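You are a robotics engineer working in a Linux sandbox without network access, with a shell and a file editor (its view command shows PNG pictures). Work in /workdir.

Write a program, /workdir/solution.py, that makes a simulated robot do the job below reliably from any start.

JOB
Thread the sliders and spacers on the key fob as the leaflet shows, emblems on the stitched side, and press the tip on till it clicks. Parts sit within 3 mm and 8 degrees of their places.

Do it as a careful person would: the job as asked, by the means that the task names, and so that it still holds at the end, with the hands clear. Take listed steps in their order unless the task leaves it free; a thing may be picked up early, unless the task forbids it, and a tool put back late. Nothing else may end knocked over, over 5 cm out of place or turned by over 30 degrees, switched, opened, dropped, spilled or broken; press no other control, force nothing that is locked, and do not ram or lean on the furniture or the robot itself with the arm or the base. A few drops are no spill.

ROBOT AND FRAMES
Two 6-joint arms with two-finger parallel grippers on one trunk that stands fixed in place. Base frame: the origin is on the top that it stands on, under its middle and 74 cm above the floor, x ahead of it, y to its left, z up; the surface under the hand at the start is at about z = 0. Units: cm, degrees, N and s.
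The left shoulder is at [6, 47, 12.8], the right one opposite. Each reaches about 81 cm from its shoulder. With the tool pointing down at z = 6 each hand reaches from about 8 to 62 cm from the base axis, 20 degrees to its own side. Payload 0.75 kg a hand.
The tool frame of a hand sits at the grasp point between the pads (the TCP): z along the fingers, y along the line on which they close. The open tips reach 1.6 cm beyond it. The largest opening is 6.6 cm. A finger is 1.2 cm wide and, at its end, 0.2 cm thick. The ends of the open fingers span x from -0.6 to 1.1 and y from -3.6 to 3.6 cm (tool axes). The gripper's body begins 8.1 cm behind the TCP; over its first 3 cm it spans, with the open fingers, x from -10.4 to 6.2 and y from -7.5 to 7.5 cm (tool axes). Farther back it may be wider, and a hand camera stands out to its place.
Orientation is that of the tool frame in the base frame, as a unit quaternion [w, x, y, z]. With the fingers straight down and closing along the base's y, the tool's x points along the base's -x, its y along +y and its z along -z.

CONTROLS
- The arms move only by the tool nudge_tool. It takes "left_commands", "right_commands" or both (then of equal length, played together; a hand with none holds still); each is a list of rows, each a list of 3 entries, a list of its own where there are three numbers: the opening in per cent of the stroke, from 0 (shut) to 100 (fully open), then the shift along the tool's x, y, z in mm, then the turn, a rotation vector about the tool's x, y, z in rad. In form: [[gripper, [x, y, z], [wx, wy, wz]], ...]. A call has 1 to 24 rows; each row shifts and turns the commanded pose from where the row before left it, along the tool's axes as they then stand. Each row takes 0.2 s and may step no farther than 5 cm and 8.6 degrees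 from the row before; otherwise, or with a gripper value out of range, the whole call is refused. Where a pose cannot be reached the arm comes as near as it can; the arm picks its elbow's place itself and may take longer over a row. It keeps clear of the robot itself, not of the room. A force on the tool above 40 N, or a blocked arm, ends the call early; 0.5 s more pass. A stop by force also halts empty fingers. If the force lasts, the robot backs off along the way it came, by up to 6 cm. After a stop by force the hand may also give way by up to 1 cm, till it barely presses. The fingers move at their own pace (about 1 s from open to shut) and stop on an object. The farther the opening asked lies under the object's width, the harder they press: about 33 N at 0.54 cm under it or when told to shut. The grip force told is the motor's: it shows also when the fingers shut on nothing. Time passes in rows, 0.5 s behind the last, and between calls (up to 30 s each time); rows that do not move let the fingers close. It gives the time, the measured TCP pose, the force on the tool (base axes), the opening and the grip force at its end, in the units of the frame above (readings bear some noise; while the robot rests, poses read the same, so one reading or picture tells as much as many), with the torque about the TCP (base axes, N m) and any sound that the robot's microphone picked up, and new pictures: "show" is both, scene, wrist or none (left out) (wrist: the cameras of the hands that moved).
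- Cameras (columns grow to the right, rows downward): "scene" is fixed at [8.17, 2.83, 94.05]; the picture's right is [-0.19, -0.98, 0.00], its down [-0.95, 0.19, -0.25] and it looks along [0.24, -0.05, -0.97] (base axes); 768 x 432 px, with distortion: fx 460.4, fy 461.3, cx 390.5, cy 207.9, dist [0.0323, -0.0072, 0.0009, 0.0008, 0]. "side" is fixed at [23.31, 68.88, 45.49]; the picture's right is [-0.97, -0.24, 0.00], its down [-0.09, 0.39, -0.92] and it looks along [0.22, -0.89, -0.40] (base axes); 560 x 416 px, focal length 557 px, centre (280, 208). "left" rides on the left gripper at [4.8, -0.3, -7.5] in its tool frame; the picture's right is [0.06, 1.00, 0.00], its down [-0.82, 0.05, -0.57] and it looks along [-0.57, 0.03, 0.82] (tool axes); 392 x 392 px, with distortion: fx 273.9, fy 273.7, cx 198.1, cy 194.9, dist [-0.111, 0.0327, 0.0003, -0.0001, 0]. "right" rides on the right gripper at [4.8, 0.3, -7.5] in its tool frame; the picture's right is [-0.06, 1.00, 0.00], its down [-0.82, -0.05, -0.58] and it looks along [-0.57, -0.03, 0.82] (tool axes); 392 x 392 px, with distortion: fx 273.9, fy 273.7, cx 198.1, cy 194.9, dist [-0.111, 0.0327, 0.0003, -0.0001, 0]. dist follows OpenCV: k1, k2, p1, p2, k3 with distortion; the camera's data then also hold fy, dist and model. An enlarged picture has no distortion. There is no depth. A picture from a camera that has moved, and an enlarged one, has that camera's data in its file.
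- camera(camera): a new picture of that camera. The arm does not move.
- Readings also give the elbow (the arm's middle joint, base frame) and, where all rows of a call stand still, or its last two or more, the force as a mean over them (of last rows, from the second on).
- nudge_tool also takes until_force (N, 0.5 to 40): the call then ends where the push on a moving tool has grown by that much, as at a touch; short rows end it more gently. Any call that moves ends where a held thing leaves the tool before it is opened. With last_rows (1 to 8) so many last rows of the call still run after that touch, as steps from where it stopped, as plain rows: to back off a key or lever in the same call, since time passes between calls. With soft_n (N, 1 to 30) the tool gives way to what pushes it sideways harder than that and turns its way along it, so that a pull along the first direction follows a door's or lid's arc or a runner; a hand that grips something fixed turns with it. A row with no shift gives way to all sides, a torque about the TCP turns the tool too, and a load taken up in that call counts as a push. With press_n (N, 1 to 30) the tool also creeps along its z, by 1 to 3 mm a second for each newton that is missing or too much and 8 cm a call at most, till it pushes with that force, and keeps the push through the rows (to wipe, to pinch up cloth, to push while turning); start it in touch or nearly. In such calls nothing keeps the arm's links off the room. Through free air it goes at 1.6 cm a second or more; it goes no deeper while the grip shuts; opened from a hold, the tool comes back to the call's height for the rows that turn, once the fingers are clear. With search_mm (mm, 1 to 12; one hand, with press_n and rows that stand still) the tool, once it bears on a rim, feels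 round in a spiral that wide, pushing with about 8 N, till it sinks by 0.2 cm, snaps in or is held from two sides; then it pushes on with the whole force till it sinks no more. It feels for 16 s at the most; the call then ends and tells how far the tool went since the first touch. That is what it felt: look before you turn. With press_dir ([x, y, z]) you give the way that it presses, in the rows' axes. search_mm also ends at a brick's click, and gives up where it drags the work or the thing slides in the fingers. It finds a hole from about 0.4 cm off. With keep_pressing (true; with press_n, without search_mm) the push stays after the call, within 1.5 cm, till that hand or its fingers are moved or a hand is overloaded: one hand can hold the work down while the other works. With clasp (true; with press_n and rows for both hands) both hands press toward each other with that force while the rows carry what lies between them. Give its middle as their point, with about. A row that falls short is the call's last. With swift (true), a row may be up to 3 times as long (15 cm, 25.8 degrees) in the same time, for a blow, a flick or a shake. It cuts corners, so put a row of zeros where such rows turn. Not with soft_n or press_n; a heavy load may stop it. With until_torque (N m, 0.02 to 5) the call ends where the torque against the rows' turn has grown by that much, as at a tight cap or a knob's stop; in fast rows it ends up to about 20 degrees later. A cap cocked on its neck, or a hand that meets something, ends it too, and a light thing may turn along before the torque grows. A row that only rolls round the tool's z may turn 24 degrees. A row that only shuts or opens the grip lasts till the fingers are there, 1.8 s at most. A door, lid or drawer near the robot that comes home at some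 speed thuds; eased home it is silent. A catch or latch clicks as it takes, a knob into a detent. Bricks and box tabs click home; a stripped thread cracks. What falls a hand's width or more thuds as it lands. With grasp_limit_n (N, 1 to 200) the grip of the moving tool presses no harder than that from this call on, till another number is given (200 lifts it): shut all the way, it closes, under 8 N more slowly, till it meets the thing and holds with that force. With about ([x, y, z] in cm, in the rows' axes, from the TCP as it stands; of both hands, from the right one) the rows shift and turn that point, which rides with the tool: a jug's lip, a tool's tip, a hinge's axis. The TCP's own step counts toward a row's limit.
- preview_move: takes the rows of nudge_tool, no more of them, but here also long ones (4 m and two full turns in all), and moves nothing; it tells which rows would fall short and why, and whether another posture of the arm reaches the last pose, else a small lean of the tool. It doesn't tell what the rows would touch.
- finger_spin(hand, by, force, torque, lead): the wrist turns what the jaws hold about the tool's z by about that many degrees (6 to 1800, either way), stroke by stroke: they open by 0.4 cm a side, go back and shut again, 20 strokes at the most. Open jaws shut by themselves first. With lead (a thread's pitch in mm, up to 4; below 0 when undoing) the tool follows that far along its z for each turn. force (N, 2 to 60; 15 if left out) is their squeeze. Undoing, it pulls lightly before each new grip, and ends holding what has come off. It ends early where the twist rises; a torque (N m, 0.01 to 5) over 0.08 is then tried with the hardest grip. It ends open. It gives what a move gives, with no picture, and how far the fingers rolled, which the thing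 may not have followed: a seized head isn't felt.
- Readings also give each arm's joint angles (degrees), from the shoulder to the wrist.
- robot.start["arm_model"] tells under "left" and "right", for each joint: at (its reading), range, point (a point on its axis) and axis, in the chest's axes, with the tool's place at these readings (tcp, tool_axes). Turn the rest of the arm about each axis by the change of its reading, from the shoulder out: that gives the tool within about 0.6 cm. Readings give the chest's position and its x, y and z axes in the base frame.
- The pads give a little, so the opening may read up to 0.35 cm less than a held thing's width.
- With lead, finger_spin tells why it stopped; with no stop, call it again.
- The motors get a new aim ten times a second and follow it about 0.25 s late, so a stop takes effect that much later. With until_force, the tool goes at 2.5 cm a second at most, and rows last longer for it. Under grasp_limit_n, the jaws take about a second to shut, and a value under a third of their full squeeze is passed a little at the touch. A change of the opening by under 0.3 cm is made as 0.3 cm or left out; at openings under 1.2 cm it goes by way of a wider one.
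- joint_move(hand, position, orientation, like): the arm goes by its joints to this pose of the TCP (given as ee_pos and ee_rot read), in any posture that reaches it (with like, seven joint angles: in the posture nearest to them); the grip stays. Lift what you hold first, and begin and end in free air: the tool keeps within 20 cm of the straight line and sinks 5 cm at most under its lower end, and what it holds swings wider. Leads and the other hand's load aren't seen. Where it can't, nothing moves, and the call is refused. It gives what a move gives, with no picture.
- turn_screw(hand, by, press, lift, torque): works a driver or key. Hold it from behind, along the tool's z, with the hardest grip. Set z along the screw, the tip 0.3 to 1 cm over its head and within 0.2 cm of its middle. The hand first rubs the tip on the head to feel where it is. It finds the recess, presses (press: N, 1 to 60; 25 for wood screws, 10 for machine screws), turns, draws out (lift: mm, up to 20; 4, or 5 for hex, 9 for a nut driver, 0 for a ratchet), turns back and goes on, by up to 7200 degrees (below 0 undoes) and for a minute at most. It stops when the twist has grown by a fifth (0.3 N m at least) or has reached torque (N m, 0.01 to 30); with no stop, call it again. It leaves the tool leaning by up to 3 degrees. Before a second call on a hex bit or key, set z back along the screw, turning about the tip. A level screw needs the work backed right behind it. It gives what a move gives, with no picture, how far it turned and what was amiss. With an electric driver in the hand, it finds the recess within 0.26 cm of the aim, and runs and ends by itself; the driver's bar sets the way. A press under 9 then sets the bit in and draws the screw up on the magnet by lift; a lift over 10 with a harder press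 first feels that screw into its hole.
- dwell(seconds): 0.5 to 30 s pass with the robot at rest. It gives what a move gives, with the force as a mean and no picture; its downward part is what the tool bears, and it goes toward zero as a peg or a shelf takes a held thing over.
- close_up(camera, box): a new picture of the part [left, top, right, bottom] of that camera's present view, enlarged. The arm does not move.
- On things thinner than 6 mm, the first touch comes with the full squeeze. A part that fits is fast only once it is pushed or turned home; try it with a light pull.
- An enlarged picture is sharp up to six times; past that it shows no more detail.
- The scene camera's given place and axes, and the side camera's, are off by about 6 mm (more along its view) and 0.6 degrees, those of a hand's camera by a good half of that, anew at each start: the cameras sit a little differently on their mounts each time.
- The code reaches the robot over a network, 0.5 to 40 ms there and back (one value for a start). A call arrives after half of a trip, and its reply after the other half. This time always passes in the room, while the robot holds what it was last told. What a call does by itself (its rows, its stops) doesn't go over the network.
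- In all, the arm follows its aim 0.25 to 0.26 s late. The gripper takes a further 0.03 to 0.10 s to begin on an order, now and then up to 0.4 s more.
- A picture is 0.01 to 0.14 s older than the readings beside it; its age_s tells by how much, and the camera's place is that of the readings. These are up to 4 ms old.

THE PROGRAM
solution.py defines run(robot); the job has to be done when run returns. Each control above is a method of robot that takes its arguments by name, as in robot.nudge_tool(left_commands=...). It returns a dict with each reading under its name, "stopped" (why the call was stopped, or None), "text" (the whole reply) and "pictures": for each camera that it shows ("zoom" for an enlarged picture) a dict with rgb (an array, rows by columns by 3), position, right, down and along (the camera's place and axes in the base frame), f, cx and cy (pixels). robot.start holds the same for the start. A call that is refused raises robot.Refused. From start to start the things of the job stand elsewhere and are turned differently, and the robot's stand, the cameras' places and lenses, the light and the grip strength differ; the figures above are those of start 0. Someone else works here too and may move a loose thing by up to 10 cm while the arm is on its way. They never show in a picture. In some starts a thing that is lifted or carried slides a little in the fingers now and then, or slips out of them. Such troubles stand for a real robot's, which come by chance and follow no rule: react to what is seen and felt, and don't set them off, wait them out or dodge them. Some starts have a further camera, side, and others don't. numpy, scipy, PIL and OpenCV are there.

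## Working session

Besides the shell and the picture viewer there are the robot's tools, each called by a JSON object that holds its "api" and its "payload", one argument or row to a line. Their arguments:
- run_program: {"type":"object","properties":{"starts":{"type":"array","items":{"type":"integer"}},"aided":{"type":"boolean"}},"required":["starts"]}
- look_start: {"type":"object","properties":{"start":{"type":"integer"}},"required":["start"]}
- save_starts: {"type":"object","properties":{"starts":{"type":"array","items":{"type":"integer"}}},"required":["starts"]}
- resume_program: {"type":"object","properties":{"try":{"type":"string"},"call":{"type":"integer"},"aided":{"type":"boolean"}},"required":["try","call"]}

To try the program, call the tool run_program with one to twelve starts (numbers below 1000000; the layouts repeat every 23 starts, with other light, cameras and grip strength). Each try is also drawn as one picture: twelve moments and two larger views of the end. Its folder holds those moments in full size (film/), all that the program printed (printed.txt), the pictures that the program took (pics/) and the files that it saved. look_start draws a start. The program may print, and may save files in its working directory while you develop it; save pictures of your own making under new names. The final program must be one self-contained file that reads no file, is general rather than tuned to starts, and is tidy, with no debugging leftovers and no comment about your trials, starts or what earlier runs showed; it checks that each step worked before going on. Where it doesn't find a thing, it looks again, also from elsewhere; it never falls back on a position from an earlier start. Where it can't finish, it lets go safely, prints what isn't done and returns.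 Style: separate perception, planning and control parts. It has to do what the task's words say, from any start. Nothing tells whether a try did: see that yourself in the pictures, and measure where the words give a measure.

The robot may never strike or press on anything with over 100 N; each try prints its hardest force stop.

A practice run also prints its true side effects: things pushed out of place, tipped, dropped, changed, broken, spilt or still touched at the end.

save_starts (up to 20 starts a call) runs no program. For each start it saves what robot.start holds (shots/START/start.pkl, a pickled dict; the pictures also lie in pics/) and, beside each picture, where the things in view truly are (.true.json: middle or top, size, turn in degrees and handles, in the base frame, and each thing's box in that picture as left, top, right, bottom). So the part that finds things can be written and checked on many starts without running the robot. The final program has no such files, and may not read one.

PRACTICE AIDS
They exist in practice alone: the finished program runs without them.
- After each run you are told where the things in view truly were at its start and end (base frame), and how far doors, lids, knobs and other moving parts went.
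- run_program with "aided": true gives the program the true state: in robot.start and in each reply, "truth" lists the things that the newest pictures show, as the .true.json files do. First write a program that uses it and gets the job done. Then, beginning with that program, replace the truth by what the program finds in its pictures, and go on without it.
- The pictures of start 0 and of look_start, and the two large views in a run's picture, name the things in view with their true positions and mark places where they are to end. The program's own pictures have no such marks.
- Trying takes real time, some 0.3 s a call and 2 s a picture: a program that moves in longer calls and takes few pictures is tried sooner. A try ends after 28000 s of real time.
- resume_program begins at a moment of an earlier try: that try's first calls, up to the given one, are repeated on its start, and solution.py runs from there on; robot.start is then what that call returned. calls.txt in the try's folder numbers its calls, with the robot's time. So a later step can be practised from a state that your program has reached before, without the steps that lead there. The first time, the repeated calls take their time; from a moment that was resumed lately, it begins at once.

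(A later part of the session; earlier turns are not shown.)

{"api": "run_program", "payload": {
  "starts": [248,271,252,254,260,263,265,270]
}}

```text
start 248: the program ran to its end; ended at 731 s after 501 calls; force stops 0; side effects: none; picture: runs/021_start248/film.png
truly, at the start (base frame, cm): slider key fob middle [32.3, -5.0, 2.0], turned 91.0 degrees; blue slider middle [48.9, 3.1, 2.0], turned 49.0 degrees; brass spacer middle [45.9, -11.0, 2.0], turned 148.0 degrees; white slider middle [40.5, -6.9, 2.0], turned 123.0 degrees; brass spacer middle [43.1, 0.7, 2.0], turned 131.0 degrees; red slider middle [39.5, 3.1, 2.0], turned 17.0 degrees; brass spacer middle [33.6, 18.7, 2.0], turned -107.0 degrees; yellow slider middle [48.1, -22.5, 2.0], turned -61.0 degrees; brass spacer middle [50.2, -3.3, 0.4], turned 172.0 degrees; green slider middle [28.5, 20.8, 2.0], turned 115.0 degrees; silver strap tip middle [29.0, -23.6, 2.0], turned -89.0 degrees; key fob board middle [35.3, -6.5, 0.7], turned -89.0 degrees; key fob leaflet middle [62.5, -18.9, 13.3], turned -92.0 degrees; yellow duster middle [31.2, 45.9, 2.3], its own corners [[42.1, 48.5, 0.2], [32.7, 46.8, 0.1], [23.5, 36.8, 0.1], [33.3, 48.8, 6.2]], 20% lying open
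truly, at the end (base frame, cm): slider key fob middle [32.5, -5.3, 2.0], turned -133.0 degrees; blue slider middle [32.5, -3.5, 2.0], turned 91.0 degrees; brass spacer middle [32.7, -11.2, 2.0], turned 92.0 degrees; white slider middle [32.6, -5.7, 2.0], turned 91.0 degrees; brass spacer middle [32.7, -9.0, 2.0], turned 91.0 degrees; red slider middle [32.6, -7.9, 2.0], turned 91.0 degrees; brass spacer middle [32.6, -4.6, 2.0], turned -89.0 degrees; yellow slider middle [32.7, -10.1, 2.0], turned 91.0 degrees; brass spacer middle [32.6, -6.8, 2.0], turned -89.0 degrees; green slider middle [32.7, -12.3, 2.0], turned -89.0 degrees; silver strap tip middle [32.8, -14.2, 2.0], turned -63.0 degrees; yellow duster middle [31.2, 45.9, 2.3], its own corners [[42.1, 48.5, 0.2], [32.7, 46.8, 0.1], [23.5, 36.8, 0.1], [33.3, 48.8, 6.2]], 20% lying open; rolled hide middle [71.0, 51.5, 17.0], turned 130.0 degrees
[730] Done: all parts are on the fob, and the tip has clicked.
[730] threaded 10 sim 730.3 cpu 193 real 1329 looks 94 calls 501

start 271: the program ran to its end; ended at 774 s after 549 calls; force stops 0; side effects: none; picture: runs/021_start271/film.png
truly, at the start (base frame, cm): slider key fob middle [32.3, -5.0, 2.0], turned 91.0 degrees; blue slider middle [48.9, 3.2, 2.0], turned 49.0 degrees; brass spacer middle [45.9, -11.0, 2.0], turned 148.0 degrees; white slider middle [40.5, -6.9, 2.0], turned 123.0 degrees; brass spacer middle [43.1, 0.7, 2.0], turned 131.0 degrees; red slider middle [39.5, 3.2, 2.0], turned 17.0 degrees; brass spacer middle [33.6, 18.7, 2.0], turned -107.0 degrees; yellow slider middle [48.1, -22.5, 2.0], turned -61.0 degrees; brass spacer middle [50.2, -3.3, 0.4], turned 172.0 degrees; green slider middle [28.5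, 20.8, 2.0], turned 115.0 degrees; silver strap tip middle [29.0, -23.6, 2.0], turned -89.0 degrees; key fob board middle [35.3, -6.5, 0.7], turned -89.0 degrees; key fob leaflet middle [62.5, -18.8, 13.3], turned -92.0 degrees; yellow duster middle [31.2, 45.9, 2.3], its own corners [[42.1, 48.5, 0.2], [32.7, 46.9, 0.1], [23.5, 36.8, 0.1], [33.2, 48.8, 6.2]], 20% lying open
truly, at the end (base frame, cm): slider key fob middle [32.6, -5.3, 2.0], turned -62.0 degrees; blue slider middle [32.5, -3.6, 2.0], turned 91.0 degrees; brass spacer middle [32.7, -11.3, 2.0], turned 90.0 degrees; white slider middle [32.6, -5.8, 2.0], turned 91.0 degrees; brass spacer middle [32.6, -9.1, 2.0], turned 90.0 degrees; red slider middle [32.6, -8.0, 2.0], turned 90.0 degrees; brass spacer middle [32.6, -4.7, 2.0], turned -89.0 degrees; yellow slider middle [32.6, -10.2, 2.0], turned 90.0 degrees; brass spacer middle [32.6, -6.9, 2.0], turned -90.0 degrees; green slider middle [32.7, -12.4, 2.0], turned 91.0 degrees; silver strap tip middle [32.7, -14.3, 2.0], turned -121.0 degrees; yellow duster middle [31.2, 45.9, 2.3], its own corners [[42.1, 48.5, 0.2], [32.7, 46.9, 0.1], [23.5, 36.8, 0.1], [33.2, 48.8, 6.2]], 20% lying open; rolled hide middle [71.0, 51.5, 17.0], turned 130.0 degrees
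[243] Looking again, as the white slider is not where it was.
[773] Done: all parts are on the fob, and the tip has clicked.
[773] threaded 10 sim 773.4 cpu 209 real 1480 looks 100 calls 549

start 252: the program ran to its end; ended at 763 s after 554 calls; force stops 0; side effects: none; picture: runs/021_start252/film.png
truly, at the start (base frame, cm): slider key fob middle [32.6, 14.0, 2.0], turned 90.0 degrees; blue slider middle [50.7, 5.1, 0.6], turned -10.0 degrees; brass spacer middle [48.0, 21.9, 2.0], turned 65.0 degrees; white slider middle [37.1, 18.1, 2.0], turned 1.0 degrees; brass spacer middle [46.1, -2.5, 2.0], turned 151.0 degrees; red slider middle [47.9, -7.5, 2.0], turned -106.0 degrees; brass spacer middle [29.9, 36.2, 2.0], turned -12.0 degrees; yellow slider middle [38.0, 32.7, 2.0], turned 26.0 degrees; brass spacer middle [37.4, -2.7, 2.0], turned 11.0 degrees; green slider middle [35.8, 36.9, 2.0], turned -73.0 degrees; silver strap tip middle [29.2, -4.5, 2.0], turned -90.0 degrees; key fob board middle [35.6, 12.5, 0.7], turned -90.0 degrees; key fob leaflet middle [66.1, 18.7, 13.3], turned -86.0 degrees
truly, at the end (base frame, cm): slider key fob middle [32.7, 13.8, 2.0], turned 175.0 degrees; blue slider middle [32.7, 15.6, 2.0], turned -89.0 degrees; brass spacer middle [32.7, 14.5, 2.0], turned 91.0 degrees; white slider middle [32.7, 13.4, 2.0], turned 91.0 degrees; brass spacer middle [32.7, 7.9, 2.0], turned -89.0 degrees; red slider middle [32.7, 11.2, 2.0], turned -89.0 degrees; brass spacer middle [32.7, 12.3, 2.0], turned -89.0 degrees; yellow slider middle [32.7, 9.0, 2.0], turned -89.0 degrees; brass spacer middle [32.7, 10.1, 2.0], turned 91.0 degrees; green slider middle [32.7, 6.8, 2.0], turned -89.0 degrees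; silver strap tip middle [32.8, 4.9, 2.0], turned -79.0 degrees; yellow duster middle [31.2, 65.9, 2.3], its own corners [[42.1, 68.5, 0.2], [32.7, 66.8, 0.1], [23.5, 56.8, 0.1], [33.3, 68.8, 6.2]], 20% lying open; key fob board middle [35.6, 12.5, 0.7], turned -90.0 degrees
[93] Looking again, as the brass spacer is not where it was.
[762] Done: all parts are on the fob, and the tip has clicked.
[762] threaded 10 sim 762.5 cpu 202 real 1372 looks 98 calls 554

start 254: the program ran to its end; ended at 686 s after 508 calls; force stops 0; side effects: none; picture: runs/021_start254/film.png
truly, at the start (base frame, cm): slider key fob middle [32.7, 3.7, 2.0], turned 90.0 degrees; blue slider middle [36.8, -13.2, 2.0], turned 38.0 degrees; brass spacer middle [49.3, -9.5, 2.0], turned 56.0 degrees; white slider middle [49.3, 19.1, 2.0], turned -88.0 degrees; brass spacer middle [42.8, -8.2, 2.0], turned -105.0 degrees; red slider middle [43.9, 6.5, 2.0], turned -70.0 degrees; brass spacer middle [32.8, 19.3, 2.0], turned 120.0 degrees; yellow slider middle [46.7, 11.1, 2.0], turned 7.0 degrees; brass spacer middle [45.3, 1.9, 2.0], turned -99.0 degrees; green slider middle [26.8, 27.6, 2.0], turned -36.0 degrees; silver strap tip middle [29.2, -14.9, 2.0], turned -90.0 degrees; key fob board middle [35.7, 2.2, 0.7], turned -90.0 degrees; key fob leaflet middle [65.8, -2.3, 13.3], turned -93.0 degrees
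truly, at the end (base frame, cm): slider key fob middle [33.2, 3.5, 2.0], turned -65.0 degrees; blue slider middle [33.2, 5.3, 2.0], turned 91.0 degrees; brass spacer middle [33.2, 4.2, 2.0], turned 91.0 degrees; white slider middle [33.2, 3.1, 2.0], turned -89.0 degrees; brass spacer middle [33.3, -0.2, 2.0], turned -89.0 degrees; red slider middle [33.3, 0.9, 2.0], turned -89.0 degrees; brass spacer middle [33.4, -2.4, 2.0], turned 91.0 degrees; yellow slider middle [33.4, -1.3, 2.0], turned 91.0 degrees; brass spacer middle [33.3, 2.0, 2.0], turned -89.0 degrees; green slider middle [33.4, -3.5, 2.0], turned 91.0 degrees; silver strap tip middle [33.4, -5.3, 2.0], turned -90.0 degrees; yellow duster middle [31.2, 55.9, 2.3], its own corners [[42.1, 58.5, 0.2], [32.7, 56.8, 0.1], [23.5, 46.8, 0.1], [33.3, 58.8, 6.2]], 20% lying open
[685] Done: all parts are on the fob, and the tip has clicked.
[685] threaded 10 sim 685.4 cpu 191 real 1319 looks 93 calls 508

start 260: the program ran to its end; ended at 619 s after 443 calls; force stops 0; side effects: none; picture: runs/021_start260/film.png
truly, at the start (base frame, cm): slider key fob middle [30.8, 3.7, 2.0], turned 89.0 degrees; blue slider middle [42.8, 5.2, 2.0], turned -136.0 degrees; brass spacer middle [45.2, -1.2, 2.0], turned -62.0 degrees; white slider middle [37.8, -9.2, 2.0], turned 157.0 degrees; brass spacer middle [45.3, -16.6, 2.0], turned 123.0 degrees; red slider middle [42.3, -5.7, 2.0], turned 63.0 degrees; brass spacer middle [32.0, 17.5, 2.0], turned 94.0 degrees; yellow slider middle [36.2, 0.9, 2.0], turned -35.0 degrees; brass spacer middle [47.5, 5.3, 2.0], turned -176.0 degrees; green slider middle [34.9, 31.7, 2.0], turned -126.0 degrees; silver strap tip middle [27.0, -14.7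, 2.0], turned -91.0 degrees; key fob board middle [33.8, 2.2, 0.7], turned -91.0 degrees; key fob leaflet middle [66.9, -1.0, 13.3], turned -90.0 degrees
truly, at the end (base frame, cm): slider key fob middle [30.9, 3.7, 2.0], turned -108.0 degrees; blue slider middle [30.9, 5.4, 2.0], turned -91.0 degrees; brass spacer middle [30.8, -2.3, 2.0], turned -90.0 degrees; white slider middle [30.9, 3.2, 2.0], turned -91.0 degrees; brass spacer middle [30.9, 2.1, 2.0], turned 89.0 degrees; red slider middle [30.8, 1.0, 2.0], turned 90.0 degrees; brass spacer middle [30.9, 4.3, 2.0], turned 89.0 degrees; yellow slider middle [30.8, -1.2, 2.0], turned -90.0 degrees; brass spacer middle [30.8, -0.1, 2.0], turned 90.0 degrees; green slider middle [30.8, -3.4, 2.0], turned 90.0 degrees; silver strap tip middle [30.8, -5.3, 2.0], turned -28.0 degrees; yellow duster middle [31.2, 55.9, 2.3], its own corners [[42.1, 58.5, 0.2], [32.7, 56.8, 0.1], [23.5, 46.8, 0.1], [33.3, 58.8, 6.2]], 20% lying open
[618] Done: all parts are on the fob, and the tip has clicked.
[618] threaded 10 sim 618.2 cpu 173 real 1177 looks 83 calls 443

start 263: the program ran to its end; ended at 721 s after 515 calls; force stops 0; side effects: none; picture: runs/021_start263/film.png
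truly, at the start (base frame, cm): slider key fob middle [31.0, -0.3, 2.0], turned 87.0 degrees; blue slider middle [43.2, 8.6, 2.0], turned 175.0 degrees; brass spacer middle [41.6, -11.2, 2.0], turned 69.0 degrees; white slider middle [36.0, 1.1, 2.0], turned -26.0 degrees; brass spacer middle [43.7, -17.8, 2.0], turned -57.0 degrees; red slider middle [39.7, -14.5, 2.0], turned -104.0 degrees; brass spacer middle [34.1, 13.3, 2.0], turned -73.0 degrees; yellow slider middle [40.2, 1.9, 2.0], turned 109.0 degrees; brass spacer middle [45.0, -4.2, 2.0], turned 115.0 degrees; green slider middle [26.5, 21.5, 2.0], turned -39.0 degrees; silver strap tip middle [26.4, -18.6, 2.0], turned -93.0 degrees; key fob board middle [33.9, -2.0, 0.7], turned -93.0 degrees; key fob leaflet middle [66.1, -2.6, 13.3], turned -93.0 degrees
truly, at the end (base frame, cm): slider key fob middle [31.5, -0.6, 2.0], turned -139.0 degrees; blue slider middle [31.6, 1.2, 2.0], turned -93.0 degrees; brass spacer middle [31.5, -2.1, 2.0], turned 87.0 degrees; white slider middle [31.5, -1.0, 2.0], turned -93.0 degrees; brass spacer middle [31.3, -6.5, 2.0], turned -93.0 degrees; red slider middle [31.4, -3.2, 2.0], turned -93.0 degrees; brass spacer middle [31.6, 0.1, 2.0], turned -93.0 degrees; yellow slider middle [31.3, -5.4, 2.0], turned 87.0 degrees; brass spacer middle [31.4, -4.3, 2.0], turned 87.0 degrees; green slider middle [31.2, -7.7, 2.0], turned -92.0 degrees; silver strap tip middle [31.2, -9.5, 2.0], turned -74.0 degrees; yellow duster middle [31.2, 50.9, 2.3], its own corners [[42.1, 53.5, 0.2], [32.7, 51.8, 0.1], [23.5, 41.8, 0.1], [33.3, 53.8, 6.2]], 20% lying open
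[35] Looking again, as the blue slider is not where it was.
[198] Looking again, as the blue slider cannot be grasped.
[721] Done: all parts are on the fob, and the tip has clicked.
[721] threaded 10 sim 721.0 cpu 219 real 1365 looks 94 calls 515

start 265: the program ran to its end; ended at 679 s after 502 calls; force stops 0; side effects: none; picture: runs/021_start265/film.png
truly, at the start (base frame, cm): slider key fob middle [32.5, 3.0, 2.0], turned 90.0 degrees; blue slider middle [36.1, -17.0, 2.0], turned -166.0 degrees; brass spacer middle [51.1, 5.4, 0.6], turned -93.0 degrees; white slider middle [42.7, 15.5, 2.0], turned -138.0 degrees; brass spacer middle [49.3, -12.9, 2.0], turned 70.0 degrees; red slider middle [46.9, -6.2, 2.0], turned -177.0 degrees; brass spacer middle [28.2, 16.9, 2.0], turned 89.0 degrees; yellow slider middle [43.7, 0.0, 2.0], turned 129.0 degrees; brass spacer middle [42.9, 11.6, 2.0], turned 0.0 degrees; green slider middle [31.9, 22.5, 2.0], turned -100.0 degrees; silver strap tip middle [29.0, -15.5, 2.0], turned -90.0 degrees; key fob board middle [35.5, 1.5, 0.7], turned -90.0 degrees; key fob leaflet middle [64.5, 5.6, 13.3], turned -88.0 degrees
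truly, at the end (base frame, cm): slider key fob middle [32.7, 2.8, 2.0], turned -122.0 degrees; blue slider middle [32.7, 4.7, 2.0], turned -90.0 degrees; brass spacer middle [32.7, -3.0, 2.0], turned -90.0 degrees; white slider middle [32.7, 2.5, 2.0], turned -90.0 degrees; brass spacer middle [32.7, 3.6, 2.0], turned 90.0 degrees; red slider middle [32.7, 0.3, 2.0], turned -90.0 degrees; brass spacer middle [32.7, 1.4, 2.0], turned 90.0 degrees; yellow slider middle [32.7, -1.9, 2.0], turned 90.0 degrees; brass spacer middle [32.7, -0.8, 2.0], turned 90.0 degrees; green slider middle [32.7, -4.2, 2.0], turned 90.0 degrees; silver strap tip middle [32.7, -6.1, 2.0], turned -66.0 degrees; yellow duster middle [31.2, 55.9, 2.3], its own corners [[42.1, 58.5, 0.2], [32.7, 56.8, 0.1], [23.5, 46.8, 0.1], [33.3, 58.8, 6.2]], 20% lying open
[678] Done: all parts are on the fob, and the tip has clicked.
[678] threaded 10 sim 678.1 cpu 190 real 1251 looks 94 calls 502

start 270: the program ran to its end; ended at 792 s after 565 calls; force stops 0; side effects: none; picture: runs/021_start270/film.png
truly, at the start (base frame, cm): slider key fob middle [31.5, 3.3, 2.0], turned 89.0 degrees; blue slider middle [37.0, -6.8, 2.0], turned -76.0 degrees; brass spacer middle [51.4, 7.8, 0.6], turned 1.0 degrees; white slider middle [38.3, 13.8, 2.0], turned -114.0 degrees; brass spacer middle [47.6, 13.3, 2.0], turned 73.0 degrees; red slider middle [42.0, -0.8, 2.0], turned -168.0 degrees; brass spacer middle [34.2, 19.1, 2.0], turned -113.0 degrees; yellow slider middle [49.3, -2.9, 0.6], turned 9.0 degrees; brass spacer middle [36.0, 10.2, 2.0], turned -160.0 degrees; green slider middle [34.2, 24.1, 2.0], turned 154.0 degrees; silver strap tip middle [27.6, -15.1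, 2.0], turned -91.0 degrees; key fob board middle [34.4, 1.8, 0.7], turned -91.0 degrees; key fob leaflet middle [65.7, -8.4, 13.3], turned -85.0 degrees
truly, at the end (base frame, cm): slider key fob middle [31.8, 3.3, 2.0], turned -33.0 degrees; blue slider middle [31.7, 5.1, 2.0], turned -90.0 degrees; brass spacer middle [31.7, 1.7, 2.0], turned -90.0 degrees; white slider middle [31.7, 2.9, 2.0], turned -90.0 degrees; brass spacer middle [31.7, -2.7, 2.0], turned -90.0 degrees; red slider middle [31.7, 0.6, 2.0], turned -90.0 degrees; brass spacer middle [31.7, -0.5, 2.0], turned -90.0 degrees; yellow slider middle [31.7, -1.6, 2.0], turned 90.0 degrees; brass spacer middle [31.7, 4.0, 2.0], turned 90.0 degrees; green slider middle [31.7, -3.8, 2.0], turned 90.0 degrees; silver strap tip middle [31.7, -5.6, 2.0], turned -106.0 degrees; yellow duster middle [31.2, 55.9, 2.3], its own corners [[42.1, 58.5, 0.2], [32.7, 56.8, 0.1], [23.5, 46.8, 0.1], [33.3, 58.8, 6.2]], 20% lying open
[159] Looking again, as the brass spacer is not where it was.
[792] Done: all parts are on the fob, and the tip has clicked.
[792] threaded 10 sim 791.7 cpu 204 real 1445 looks 102 calls 565
```

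View /workdir/runs/021_start248/film.png

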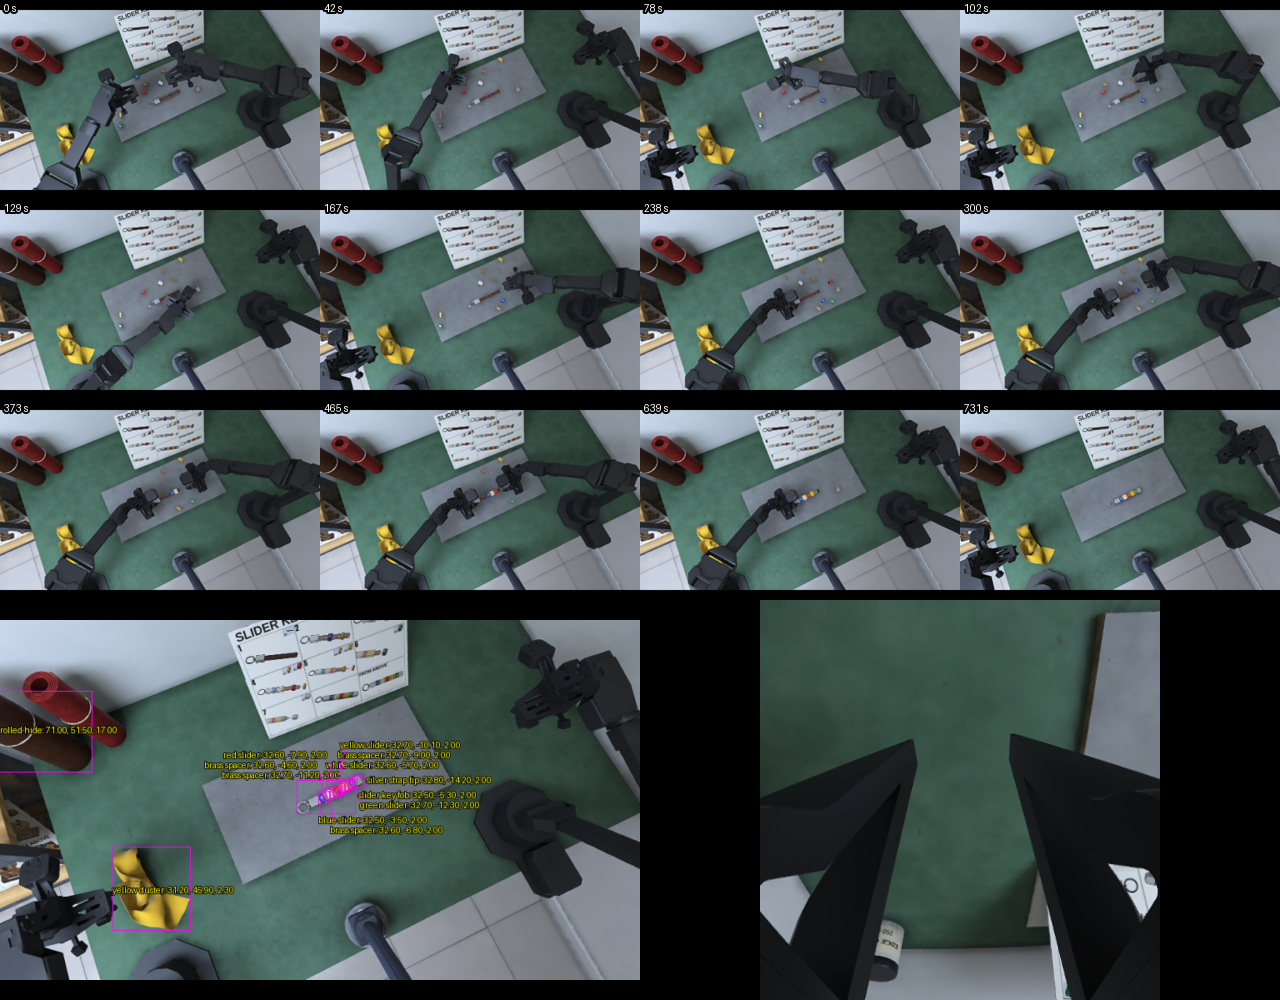

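```bash
cd /workdir; grep -v "settle\|track\|learn" runs/021_start263/events.txt | awk -F'[][ ]' '$2<235' | cut -c1-190 | head -120
```

```text
[1 L1 c2] fingers 0.99 [ 0.12  0.1  -0.18]
[3 L2 c4] fingers 0.99 [ 0.2  -0.05 -0.13]
[3 L2 c4] SURVEY
[12 L2 c20]    find fob 0.94
[12 L2 c20]    load 0 bare 11.5 gap 0.0 merit 25.4 share 0.94 slid 0.0
[12 L2 c20]    load 1 bare 0.15 gap 0.0 merit 21.9 share 0.86 slid -0.05
[12 L2 c20]   load 0 fob [30.12 -9.67  1.91] 86.6 board [33.62 -2.32  0.7 ]
[12 L2 c20]    blue slider [42.97  8.05  1.95] up [-0. -0.  1.] ev 0.3
[12 L2 c20]    brass spacer [33.79 12.83  1.95] up [ 0. -0.  1.] ev 0.0
[12 L2 c20]    white slider [35.69  0.59  1.95] up [-0. -0.  1.] ev 0.0
[12 L2 c20]    brass spacer [44.66 -4.77  1.95] up [-0. -0.  1.] ev 0.0
[12 L2 c20]    red slider [ 39.31 -15.05   1.94] up [-0. -0.  1.] ev 0.3
[12 L2 c20]    brass spacer [ 43.33 -18.29   1.95] up [-0. -0.  1.] ev 0.0
[12 L2 c20]    yellow slider [39.94  1.33  1.95] up [-0. -0.  1.] ev 0.3
[12 L2 c20]    brass spacer [ 41.23 -11.64   1.95] up [ 0. -0.  1.] ev 0.0
[12 L2 c20]    green slider [26.18 20.97  1.95] up [-0.  0.  1.] ev 0.3
[12 L2 c20]    silver tip [ 26.03 -19.02   1.96] up [-0.  0.  1.] ev 0.0
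[12 L2 c20] LAY_OUT blue slider left -0>-0 [42.97  8.05  1.95] [24.7  -4.78  1.95]
[12 L2 c20] APPROACH left lean -0 open 2.8 cost 0.0 blue slider [42.97  8.05  1.95]
[12 L2 c20] CALIBRATE left
[31 L3 c23] bench from above 0.84 [ 0.44  0.25 -0.26] [ 0.2 -2.3 -0.9]
[35 L4 c26]    sight blue slider merit -9.0 share 0.18 [1.16 1.44 0.15] [-0.   0.8 -4.6] reach 1.4
[35 L4 c26] PRINT Looking again, as the blue slider is not where it was.
[35 L4 c26] SURVEY
[41 L4 c40]    find fob 0.94
[41 L4 c40]    load 0 bare 11.5 gap 0.0 merit 25.4 share 0.94 slid 0.0
[41 L4 c40]    load 1 bare 0.15 gap 0.0 merit 21.8 share 0.86 slid -0.05
[41 L4 c40]   load 0 fob [30.12 -9.67  1.91] 86.5 board [33.75 -2.53  0.65]
[41 L4 c40]    blue slider [42.24 16.01  1.95] up [-0.  0.  1.] ev 0.3
[41 L4 c40]    brass spacer [ 41.23 -11.64   1.95] up [0. 0. 1.] ev 0.0
[41 L4 c40]    white slider [35.68  0.59  1.95] up [-0. -0.  1.] ev 0.0
[41 L4 c40]    brass spacer [44.66 -4.77  1.95] up [-0. -0.  1.] ev 0.0
[41 L4 c40]    red slider [ 39.31 -15.05   1.94] up [-0. -0.  1.] ev 0.6
[41 L4 c40]    brass spacer [ 43.33 -18.29   1.95] up [-0. -0.  1.] ev 0.0
[41 L4 c40]    yellow slider [39.94  1.33  1.95] up [-0. -0.  1.] ev 0.6
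[41 L4 c40]    brass spacer [33.79 12.82  1.95] up [ 0. -0.  1.] ev 0.0
[41 L4 c40]    green slider [26.18 20.98  1.95] up [-0. -0.  1.] ev 0.6
[41 L4 c40]    silver tip [ 26.03 -19.02   1.96] up [-0.  0.  1.] ev 0.0
[41 L4 c40] LAY_OUT blue slider left -0>-0 [42.24 16.01  1.95] [24.86 -5.    1.95]
[41 L4 c40] APPROACH left lean -0 open 2.8 cost 0.0 blue slider [42.24 16.01  1.95]
[59 L5 c43]    sight blue slider merit 12.8 share 0.98 [ 0.2  -0.1   0.05] [-0.1  0.6 -0.4] reach 1.4
[59 L5 c43]    emblem 0.59
[59 L5 c43] TAKE left lean -0 open 2.8 cost 0.0 blue slider [42.25 16.    1.95]
[63 L5 c47]    close 1.4 1.28 33.3
[65 L6 c49] SET_DOWN left
[75 L7 c58]    sight blue slider merit 12.1 share 0.97 [ 0.06 -0.01 -0.2 ] [-1.   0.4  0.6] reach 1.7
[75 L7 c58]    emblem 0.58
[75 L7 c58] LAY_OUT white slider left 12>11 [35.68  0.59  1.95] [22.12 -8.84  1.95]
[75 L7 c58] APPROACH left lean 12 open 3.7 cost 0.0 white slider [35.68  0.59  1.95]
[81 L8 c62]    sight white slider merit 12.2 share 0.85 [-0.01 -0.22  0.23] [-0.3 -1.2 -0.2] reach 1.4
[81 L8 c62]    emblem 0.47
[81 L8 c62] TAKE left lean 11 open 3.7 cost 0.0 white slider [35.68  0.56  1.95]
[88 L8 c71]    close 2.3 2.21 32.7
[90 L9 c73] SET_DOWN left
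[101 L10 c84]    sight white slider merit 13.8 share 0.85 [ 0.02 -0.04 -0.15] [-1.9 -1.7  0.4] reach 1.5
[101 L10 c84]    emblem 0.69
[101 L10 c84] LAY_OUT brass spacer left -20>-20 [33.79 12.82  1.95] [39.82 -5.91  1.95]
[101 L10 c84] APPROACH left lean -20 open 2.2 cost 0.0 brass spacer [33.79 12.82  1.95]
[108 L11 c88]    sight brass spacer merit 7.5 share 0.99 [-0.05 -0.26  0.14] [-0.4 -0.8 -0.5] reach 1.4
[108 L11 c88] TAKE left lean -20 open 2.2 cost 0.0 brass spacer [33.79 12.79  1.95]
[112 L11 c92]    close 0.8 0.71 33.3
[113 L12 c94] SET_DOWN left
[123 L13 c102]    sight brass spacer merit 6.3 share 0.99 [ 0.02 -0.03 -0.21] [0.4 0.6 0. ] reach 1.7
[123 L13 c102] LAY_OUT green slider left -20>-20 [26.18 20.98  1.95] [45.3   1.77  1.95]
[123 L13 c102] APPROACH left lean -20 open 2.8 cost 0.0 green slider [26.18 20.98  1.95]
[129 L14 c106]    sight green slider merit 11.0 share 0.98 [ 0.06 -0.08  0.17] [ 0.1 -0.  -0.2] reach 1.7
[129 L14 c106]    emblem 0.59
[129 L14 c106] TAKE left lean -20 open 2.8 cost 0.0 green slider [26.19 20.96  1.95]
[133 L14 c109]    close 1.4 1.31 33.0
[134 L15 c111] SET_DOWN left
[144 L16 c119]    sight green slider merit 11.3 share 0.96 [ 0.1  -0.11  0.05] [-0.4 -2.  -0.1] reach 1.7
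[144 L16 c119]    emblem 0.58
[153 L16 c123] CALIBRATE right
[159 L17 c126] bench from above 0.8 [-0.99  1.51  0.12] [ 3.1  3.1 -2.7]
[159 L17 c126] HOLD_FOB
[179 L19 c136]    close 2.2 2.2 33.1
[180 L20 c139] APPROACH right lean 28 open 3.7 cost 0.2 blue slider [24.92 -4.98  1.95]
[187 L21 c142]    sight blue slider merit 7.5 share 0.96 [-0.28 -0.2  -0.76] [ 0.1 -0.  -0.3] reach 1.4
[187 L21 c142]    emblem 0.59
[187 L21 c142] FREE_FOB
[192 L21 c145] SET_DOWN left
[198 L22 c150] PRINT Looking again, as the blue slider cannot be grasped.
[198 L22 c150] SURVEY
[206 L22 c164]    find fob 0.94
[206 L22 c164]    load 0 bare 11.5 gap 0.0 merit 25.4 share 0.94 slid 0.0
[206 L22 c164]    load 1 bare 0.15 gap 0.0 merit 21.7 share 0.86 slid -0.05
[206 L22 c164]   load 0 fob [30.4  -9.78  1.91] 87.0 board [33.75 -2.53  0.64]
[206 L22 c164]    blue slider [25.   -4.67  1.95] up [ 0. -0.  1.] ev 0.3
[206 L22 c164]    brass spacer [ 43.33 -18.29   1.95] up [-0. -0.  1.] ev 0.0
[206 L22 c164]    white slider [22.21 -8.7   1.95] up [-0. -0.  1.] ev 1.16
[206 L22 c164]    brass spacer [44.66 -4.77  1.95] up [-0. -0.  1.] ev 0.0
[206 L22 c164]    red slider [ 39.31 -15.05   1.95] up [-0. -0.  1.] ev 0.9
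[206 L22 c164]    brass spacer [ 41.23 -11.64   1.95] up [ 0. -0.  1.] ev 0.0
[206 L22 c164]    yellow slider [39.94  1.32  1.95] up [-0. -0.  1.] ev 0.9
[206 L22 c164]    brass spacer [40.03 -5.98  1.95] up [-0. -0.  1.] ev 0.0
[206 L22 c164]    green slider [45.56  1.73  1.95] up [ 0. -0.  1.] ev 2.07
[206 L22 c164]    silver tip [ 26.03 -19.02   1.96] up [-0.  0.  1.] ev 0.0
[206 L22 c164] HOLD_FOB
[232 L24 c171]    close 2.2 2.2 33.4
[234 L25 c174] APPROACH right lean 28 open 3.7 cost 0.3 blue slider [25.   -4.67  1.95]
```

```bash
cd /workdir; awk -F'[][ ]' '$2>=150 && $2<262' runs/021_start263/events.txt | cut -c1-210 | grep -v "^.*   \(blue\|brass\|white\|red\|yellow\|green\|silver\) s"| head -70; echo; for r in runs/0{19,20,21}_start2*; do echo -n "${r: -3}: "; grep -h "sight " $r/events.txt | sed 's/.*share [0-9.]* \[\([^]]*\)\].*/\1/' | awk '{z=$3<0?-$3:$3; if(z>0.45) printf "%s ",$3}'; echo; done
```

```text
[153 L16 c123] CALIBRATE right
[159 L17 c126] bench from above 0.8 [-0.99  1.51  0.12] [ 3.1  3.1 -2.7]
[159 L17 c126]    learn r moved hand [-0.19 -0.74 -0.59] [-3.1 -3.   2.6] thing [0. 0. 0.] [ 0.   0.  -0.1] err [-0.19 -0.74 -0.59] [-3.1 -3.   2.6]
[159 L17 c126] HOLD_FOB
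[171 L18 c131]    track 0.81 len 27.9 [ 0.12  0.08 -0.16] [ 0.3 -0.4  0.3] chi 0.2
[171 L18 c131]    learn l moved hand [ 0.1  -0.08  0.08] [-0.3 -0.2 -0.1] thing [ 0.02  0.01 -0.  ] [0.  0.  0.1] err [ 0.14 -0.15  0.38] [-0.8  1.9  1.2]
[174 L18 c133]    settle l 1 tries [-0.02 -0.04 -0.01]
[174 L19 c134]    track 0.77 len 24.7 [ 0.13  0.05 -0.01] [ 0.4 -0.2 -0.1] chi 0.2
[174 L19 c134]    learn l moved hand [-0.   -0.07 -0.03] [-0.1 -0.2  0. ] thing [-0.03  0.04 -0.  ] [ 0.   0.  -0.1] err [ 0.15 -0.23  0.35] [-0.9  1.7  1.3]
[177 L19 c135]    settle l 0 tries [0.08 0.   0.04]
[179 L19 c136]    close 2.2 2.2 33.1
[180 L20 c139]    track 0.74 len 19.7 [ 0.07 -0.15 -0.04] [ 0.8 -0.   0.1] chi 0.7
[180 L20 c139] APPROACH right lean 28 open 3.7 cost 0.2 blue slider [24.92 -4.98  1.95]
[187 L21 c142]    sight blue slider merit 7.5 share 0.96 [-0.28 -0.2  -0.76] [ 0.1 -0.  -0.3] reach 1.4
[187 L21 c142]    emblem 0.59
[187 L21 c142]    learn r moved hand [-0.1  -0.07 -0.45] [-0.3  0.4 -0. ] thing [-0.02 -0.1   0.  ] [-0.  -0.   0.3] err [-0.2  -0.73 -0.85] [-3.4 -2.5  2.5]
[187 L21 c142] FREE_FOB
[192 L21 c145] SET_DOWN left
[193 L21 c146]    settle l 0 tries [ 0.06 -0.01  0.06]
[194 L22 c148]    track 0.76 len 19.5 [ 0.1  -0.18 -0.05] [-0.1 -0.2  0.5] chi 0.7
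[198 L22 c150] PRINT Looking again, as the blue slider cannot be grasped.
[198 L22 c150] SURVEY
[206 L22 c164]    find fob 0.94
[206 L22 c164]    load 0 bare 11.5 gap 0.0 merit 25.4 share 0.94 slid 0.0
[206 L22 c164]    load 1 bare 0.15 gap 0.0 merit 21.7 share 0.86 slid -0.05
[206 L22 c164]   load 0 fob [30.4  -9.78  1.91] 87.0 board [33.75 -2.53  0.64]
[206 L22 c164]    silver tip [ 26.03 -19.02   1.96] up [-0.  0.  1.] ev 0.0
[206 L22 c164] HOLD_FOB
[225 L23 c167]    track 0.81 len 28.1 [-0.1  -0.06 -0.04] [0.1 0.2 0.2] chi 0.2
[225 L23 c167]    learn l moved hand [-0.01  0.04  0.06] [ 0.1 -0.  -0.1] thing [ 0.03 -0.02  0.  ] [-0.   0.   0.1] err [ 0.1  -0.16  0.4 ] [-0.7  1.8  1.1]
[228 L23 c168]    settle l 0 tries [ 0.04 -0.03  0.08]
[228 L24 c169]    track 0.78 len 24.9 [0.15 0.09 0.03] [ 0.3 -0.2 -0.2] chi 0.3
[228 L24 c169]    learn l moved hand [ 0.01 -0.08 -0.05] [-0.1 -0.1  0.1] thing [-0.05  0.05  0.  ] [ 0.   0.  -0.2] err [ 0.13 -0.25  0.36] [-0.9  1.7  1.3]
[231 L24 c170]    settle l 0 tries [-0.02 -0.06 -0.02]
[232 L24 c171]    close 2.2 2.2 33.4
[234 L25 c174]    track 0.74 len 19.4 [ 0.03 -0.13 -0.05] [0.1 0.  0.2] chi 0.3
[234 L25 c174] APPROACH right lean 28 open 3.7 cost 0.3 blue slider [25.   -4.67  1.95]
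[240 L26 c177]    sight blue slider merit 5.7 share 0.73 [-1.28 -0.63 -0.22] [-1.1 80.6 -1.4] reach 1.4
[240 L26 c177]    emblem -0.25
[240 L26 c177]    learn r moved hand [-0.11  0.19  0.39] [-0.1  3.2  0.9] thing [-0.33  0.18 -0.01] [-0.  -0.2  1.6] err [-0.31 -0.54 -0.46] [-3.4  0.6  3.4]
[240 L26 c177] FREE_FOB
[245 L26 c180] SET_DOWN left
[246 L26 c181]    settle l 0 tries [-0.01  0.02 -0.06]
[247 L27 c183]    track 0.75 len 19.3 [ 0.06 -0.13 -0.06] [ 0.6 -0.   0.2] chi 0.7
[251 L27 c185] LAY_OUT blue slider left 45>-34 [23.39 -5.13  2.1 ] [ 24.37 -12.98   1.95]
[251 L27 c185] APPROACH left lean 45 open 3.3 cost 1.4 blue slider [23.39 -5.13  2.1 ]
[260 L28 c190]    sight blue slider merit 3.7 share 0.62 [ 1.97  0.6  -0.25] [  1.7 -82.5  -1. ] reach 1.4
[260 L28 c190]    emblem 0.0
[260 L28 c190]    learn l moved hand [0.02 0.02 0.14] [-0.6 -2.2  0.1] thing [ 0.51 -0.   -0.  ] [ 0.   0.2 -0.6] err [0.22 0.35 0.1 ] [-0.  -0.6  2.2]
[260 L28 c190] LAY_OUT blue slider right -34>45 [25.86 -4.52  1.95] [ 24.37 -12.98   2.1 ]
[260 L28 c190] APPROACH right lean -34 open 3.7 cost 0.0 blue slider [25.86 -4.52  1.95]

230: -0.95 
232: 
233: 
234: 
235: -0.64 
236: -0.74 0.54 
238: -0.64 
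239: 
241: 
243: 0.63 
244: 
245: 0.57 
246: -0.49 -0.66 0.55 
247: 0.56 0.71 
248: 
249: -0.53 
250: 
251: 
248: -0.75 
252: -1.4 
254: 
260: -0.58 -0.63 
263: -0.76 -0.85 
265: 
270: -0.6 -0.49 0.74 
271: -0.57 -0.6 
```

```bash
cd /workdir; awk -F'[][ ]' '$2>=260 && $2<330' runs/021_start263/events.txt | cut -c1-210 | grep -v "settle\|ADV\|LOOK"| head -50; cat dev/show.py; cd dev; python3 show.py 021_start263 16,20,25,27,28,29 400
```

```text
[260 L28 c190]    sight blue slider merit 3.7 share 0.62 [ 1.97  0.6  -0.25] [  1.7 -82.5  -1. ] reach 1.4
[260 L28 c190]    emblem 0.0
[260 L28 c190]    learn l moved hand [0.02 0.02 0.14] [-0.6 -2.2  0.1] thing [ 0.51 -0.   -0.  ] [ 0.   0.2 -0.6] err [0.22 0.35 0.1 ] [-0.  -0.6  2.2]
[260 L28 c190] LAY_OUT blue slider right -34>45 [25.86 -4.52  1.95] [ 24.37 -12.98   2.1 ]
[260 L28 c190] APPROACH right lean -34 open 3.7 cost 0.0 blue slider [25.86 -4.52  1.95]
[274 L29 c197]    sight blue slider merit 2.0 share 0.66 [-1.36 -1.13 -0.3 ] [-0.2  0.6 89.7] reach 1.4
[274 L29 c197]    emblem 0.18
[274 L29 c197]    learn r moved hand [0.02 0.01 0.1 ] [ 0.  -0.1 -0. ] thing [ 0.06  0.04 -0.  ] [-0.   0.   0.3] err [-0.37 -0.49 -0.41] [-3.7 -0.2  3.4]
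[274 L29 c197] LAY_OUT blue slider right 45>-34 [24.52 -5.61  1.95] [24.86 -5.    2.55]
[274 L29 c197] APPROACH right lean 45 open 2.8 cost 0.0 blue slider [24.52 -5.61  1.95]
[280 L30 c201]    sight blue slider merit 15.7 share 0.83 [ 0.3   1.33 -0.12] [ 2.9  0.6 86.5] reach 1.4
[280 L30 c201]    emblem -0.56
[280 L30 c201]    learn r moved hand [0.   0.01 0.11] [-0.3 -0.5  0. ] thing [ 0.09 -0.03 -0.  ] [0.  0.  1.4] err [-0.2  -0.77 -0.75] [-1.8 -1.5  1.8]
[280 L30 c201] HOLD_FOB
[296 L31 c208]    track 0.82 len 28.1 [-0.21  0.06 -0.09] [-0.4 -0.2  0.1] chi 0.2
[296 L31 c208]    learn l moved hand [0.08 0.16 0.03] [-0.1  0.1 -0. ] thing [-0.   -0.03 -0.01] [ 0.1 -0.   0.1] err [ 0.05 -0.06  0.4 ] [-0.9  1.5  1.1]
[299 L32 c210]    track 0.78 len 24.9 [ 0.15  0.06 -0.  ] [-0.1 -0.3 -0.1] chi 0.3
[299 L32 c210]    learn l moved hand [ 0.02 -0.09 -0.04] [-0.2  0.   0. ] thing [-0.03  0.04 -0.  ] [ 0. -0. -0.] err [ 0.09 -0.17  0.36] [-1.1  1.5  1.2]
[302 L32 c212]    close 2.2 2.2 33.3
[304 L33 c215]    track 0.76 len 19.5 [ 0.03 -0.01 -0.02] [-0.1  0.1 -0.2] chi 0.2
[304 L33 c215] APPROACH right lean 28 open 3.7 cost 0.7 blue slider [24.9  -4.31  1.95]
[311 L34 c218]    sight blue slider merit 7.6 share 0.96 [-0.7  -0.86 -0.85] [-0.5  2.4  0.9] reach 1.4
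[311 L34 c218]    emblem 0.58
[311 L34 c218]    learn r moved hand [0.62 0.68 0.68] [ 1.  -1.4 -0.3] thing [-0.08 -0.08 -0.01] [0.  0.  0.2] err [0.32 0.13 0.25] [-2.4 -2.2  3. ]
[311 L34 c218] TAKE right lean 28 open 3.7 cost 0.7 blue slider [24.83 -4.39  1.95]
[315 L34 c222]    close 2.3 2.21 33.1
[317 L34 c223] THREAD
[326 L35 c228]    track 0.94 len 11.3 [ 0.19 -0.01 -0.14] [-0.1  1.  -0.2] chi 1.5
[326 L35 c228]    track 0.85 len 19.3 [-0.07 -0.99  0.26] [-0.3  1.8 -2.1] chi 13.4
import sys,pickle,glob,cv2,numpy as np
sys.path.insert(0,'/workdir'); from tools import montage
def log(run): return pickle.load(open(glob.glob(f'/workdir/runs/{run}*/log.pkl')[0] if '_' not in run else f'/workdir/runs/{run}/log.pkl','rb'))
def pic(l,i,px=392,over=True):
    im=l['view'][0][...,::-1].astype(np.float32)/255; im=np.ascontiguousarray((np.clip(im/np.percentile(im,99.7),0,1)**.75*255).astype(np.uint8))
    k=px/im.shape[0]; im=cv2.resize(im,None,fx=k,fy=k,interpolation=cv2.INTER_CUBIC if k>1 else cv2.INTER_AREA)
    if over:
      for (p,s),c in zip(l['draw'],[(0,255,0),(0,255,255),(255,0,255),(255,255,0)]*3):
        for q in p[::2]: cv2.circle(im,(int(round((q[0]+.5)*k-.5)),int(round((q[1]+.5)*k-.5))),0 if px<500 else 1,c,-1)
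    cv2.putText(im,f"{i} {l['h'][0]} {l['tag']} "+' '.join(f'{s:.2f}' for p,s in l['draw']),(2,12),0,.42,(255,255,0),1); return im
def scatter(series,xr,yr,size=(420,380),title='',diag=False):
    im=np.full((size[1],size[0],3),255,np.uint8)
    f=lambda x,y:(int((x-xr[0])/(xr[1]-xr[0])*size[0]),int((yr[1]-y)/(yr[1]-yr[0])*size[1]))
    def tick(r): s=10**np.floor(np.log10((r[1]-r[0])/4)); s*=(1 if (r[1]-r[0])/s<12 else 2 if (r[1]-r[0])/s<24 else 5); return np.arange(np.ceil(r[0]/s),r[1]/s)*s
    for x in tick(xr): cv2.line(im,f(x,yr[0]),f(x,yr[1]),(150,)*3 if abs(x)<1e-9 else (230,)*3); cv2.putText(im,f'{x:.3g}',(f(x,0)[0],size[1]-3),0,.33,(0,0,0))
    for y in tick(yr): cv2.line(im,f(xr[0],y),f(xr[1],y),(150,)*3 if abs(y)<1e-9 else (230,)*3); cv2.putText(im,f'{y:.3g}',(2,f(0,y)[1]),0,.33,(0,0,0))
    if diag: cv2.line(im,f(xr[0],xr[0]),f(xr[1],xr[1]),(150,)*3)
    for pts,c in series:
        for x,y in pts: cv2.circle(im,f(np.clip(x,*xr),np.clip(y,*yr)),2,c,-1)
    cv2.putText(im,title,(30,14),0,.45,(0,0,0)); cv2.rectangle(im,(0,0),size,(0,0,0)); return im
if __name__=='__main__':
    L=log(sys.argv[1])['looks']; idx=[]
    for a in sys.argv[2].split(','):
        idx+=list(range(int(a.split('-')[0]),int(a.split('-')[1])+1)) if '-' in a else [int(a)]
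    px=int(sys.argv[3]) if len(sys.argv)>3 else 300
    montage([pic(L[i-1],i,px,len(sys.argv)<5) for i in idx if i<=len(L)],'/workdir/v/a.png',max(1,min(len(idx),1300//px)))
```

```bash
cd /workdir/dev; python3 show.py 021_start263 17,21,26,28,29,30,34,35 320
```

```text
(no output)
```

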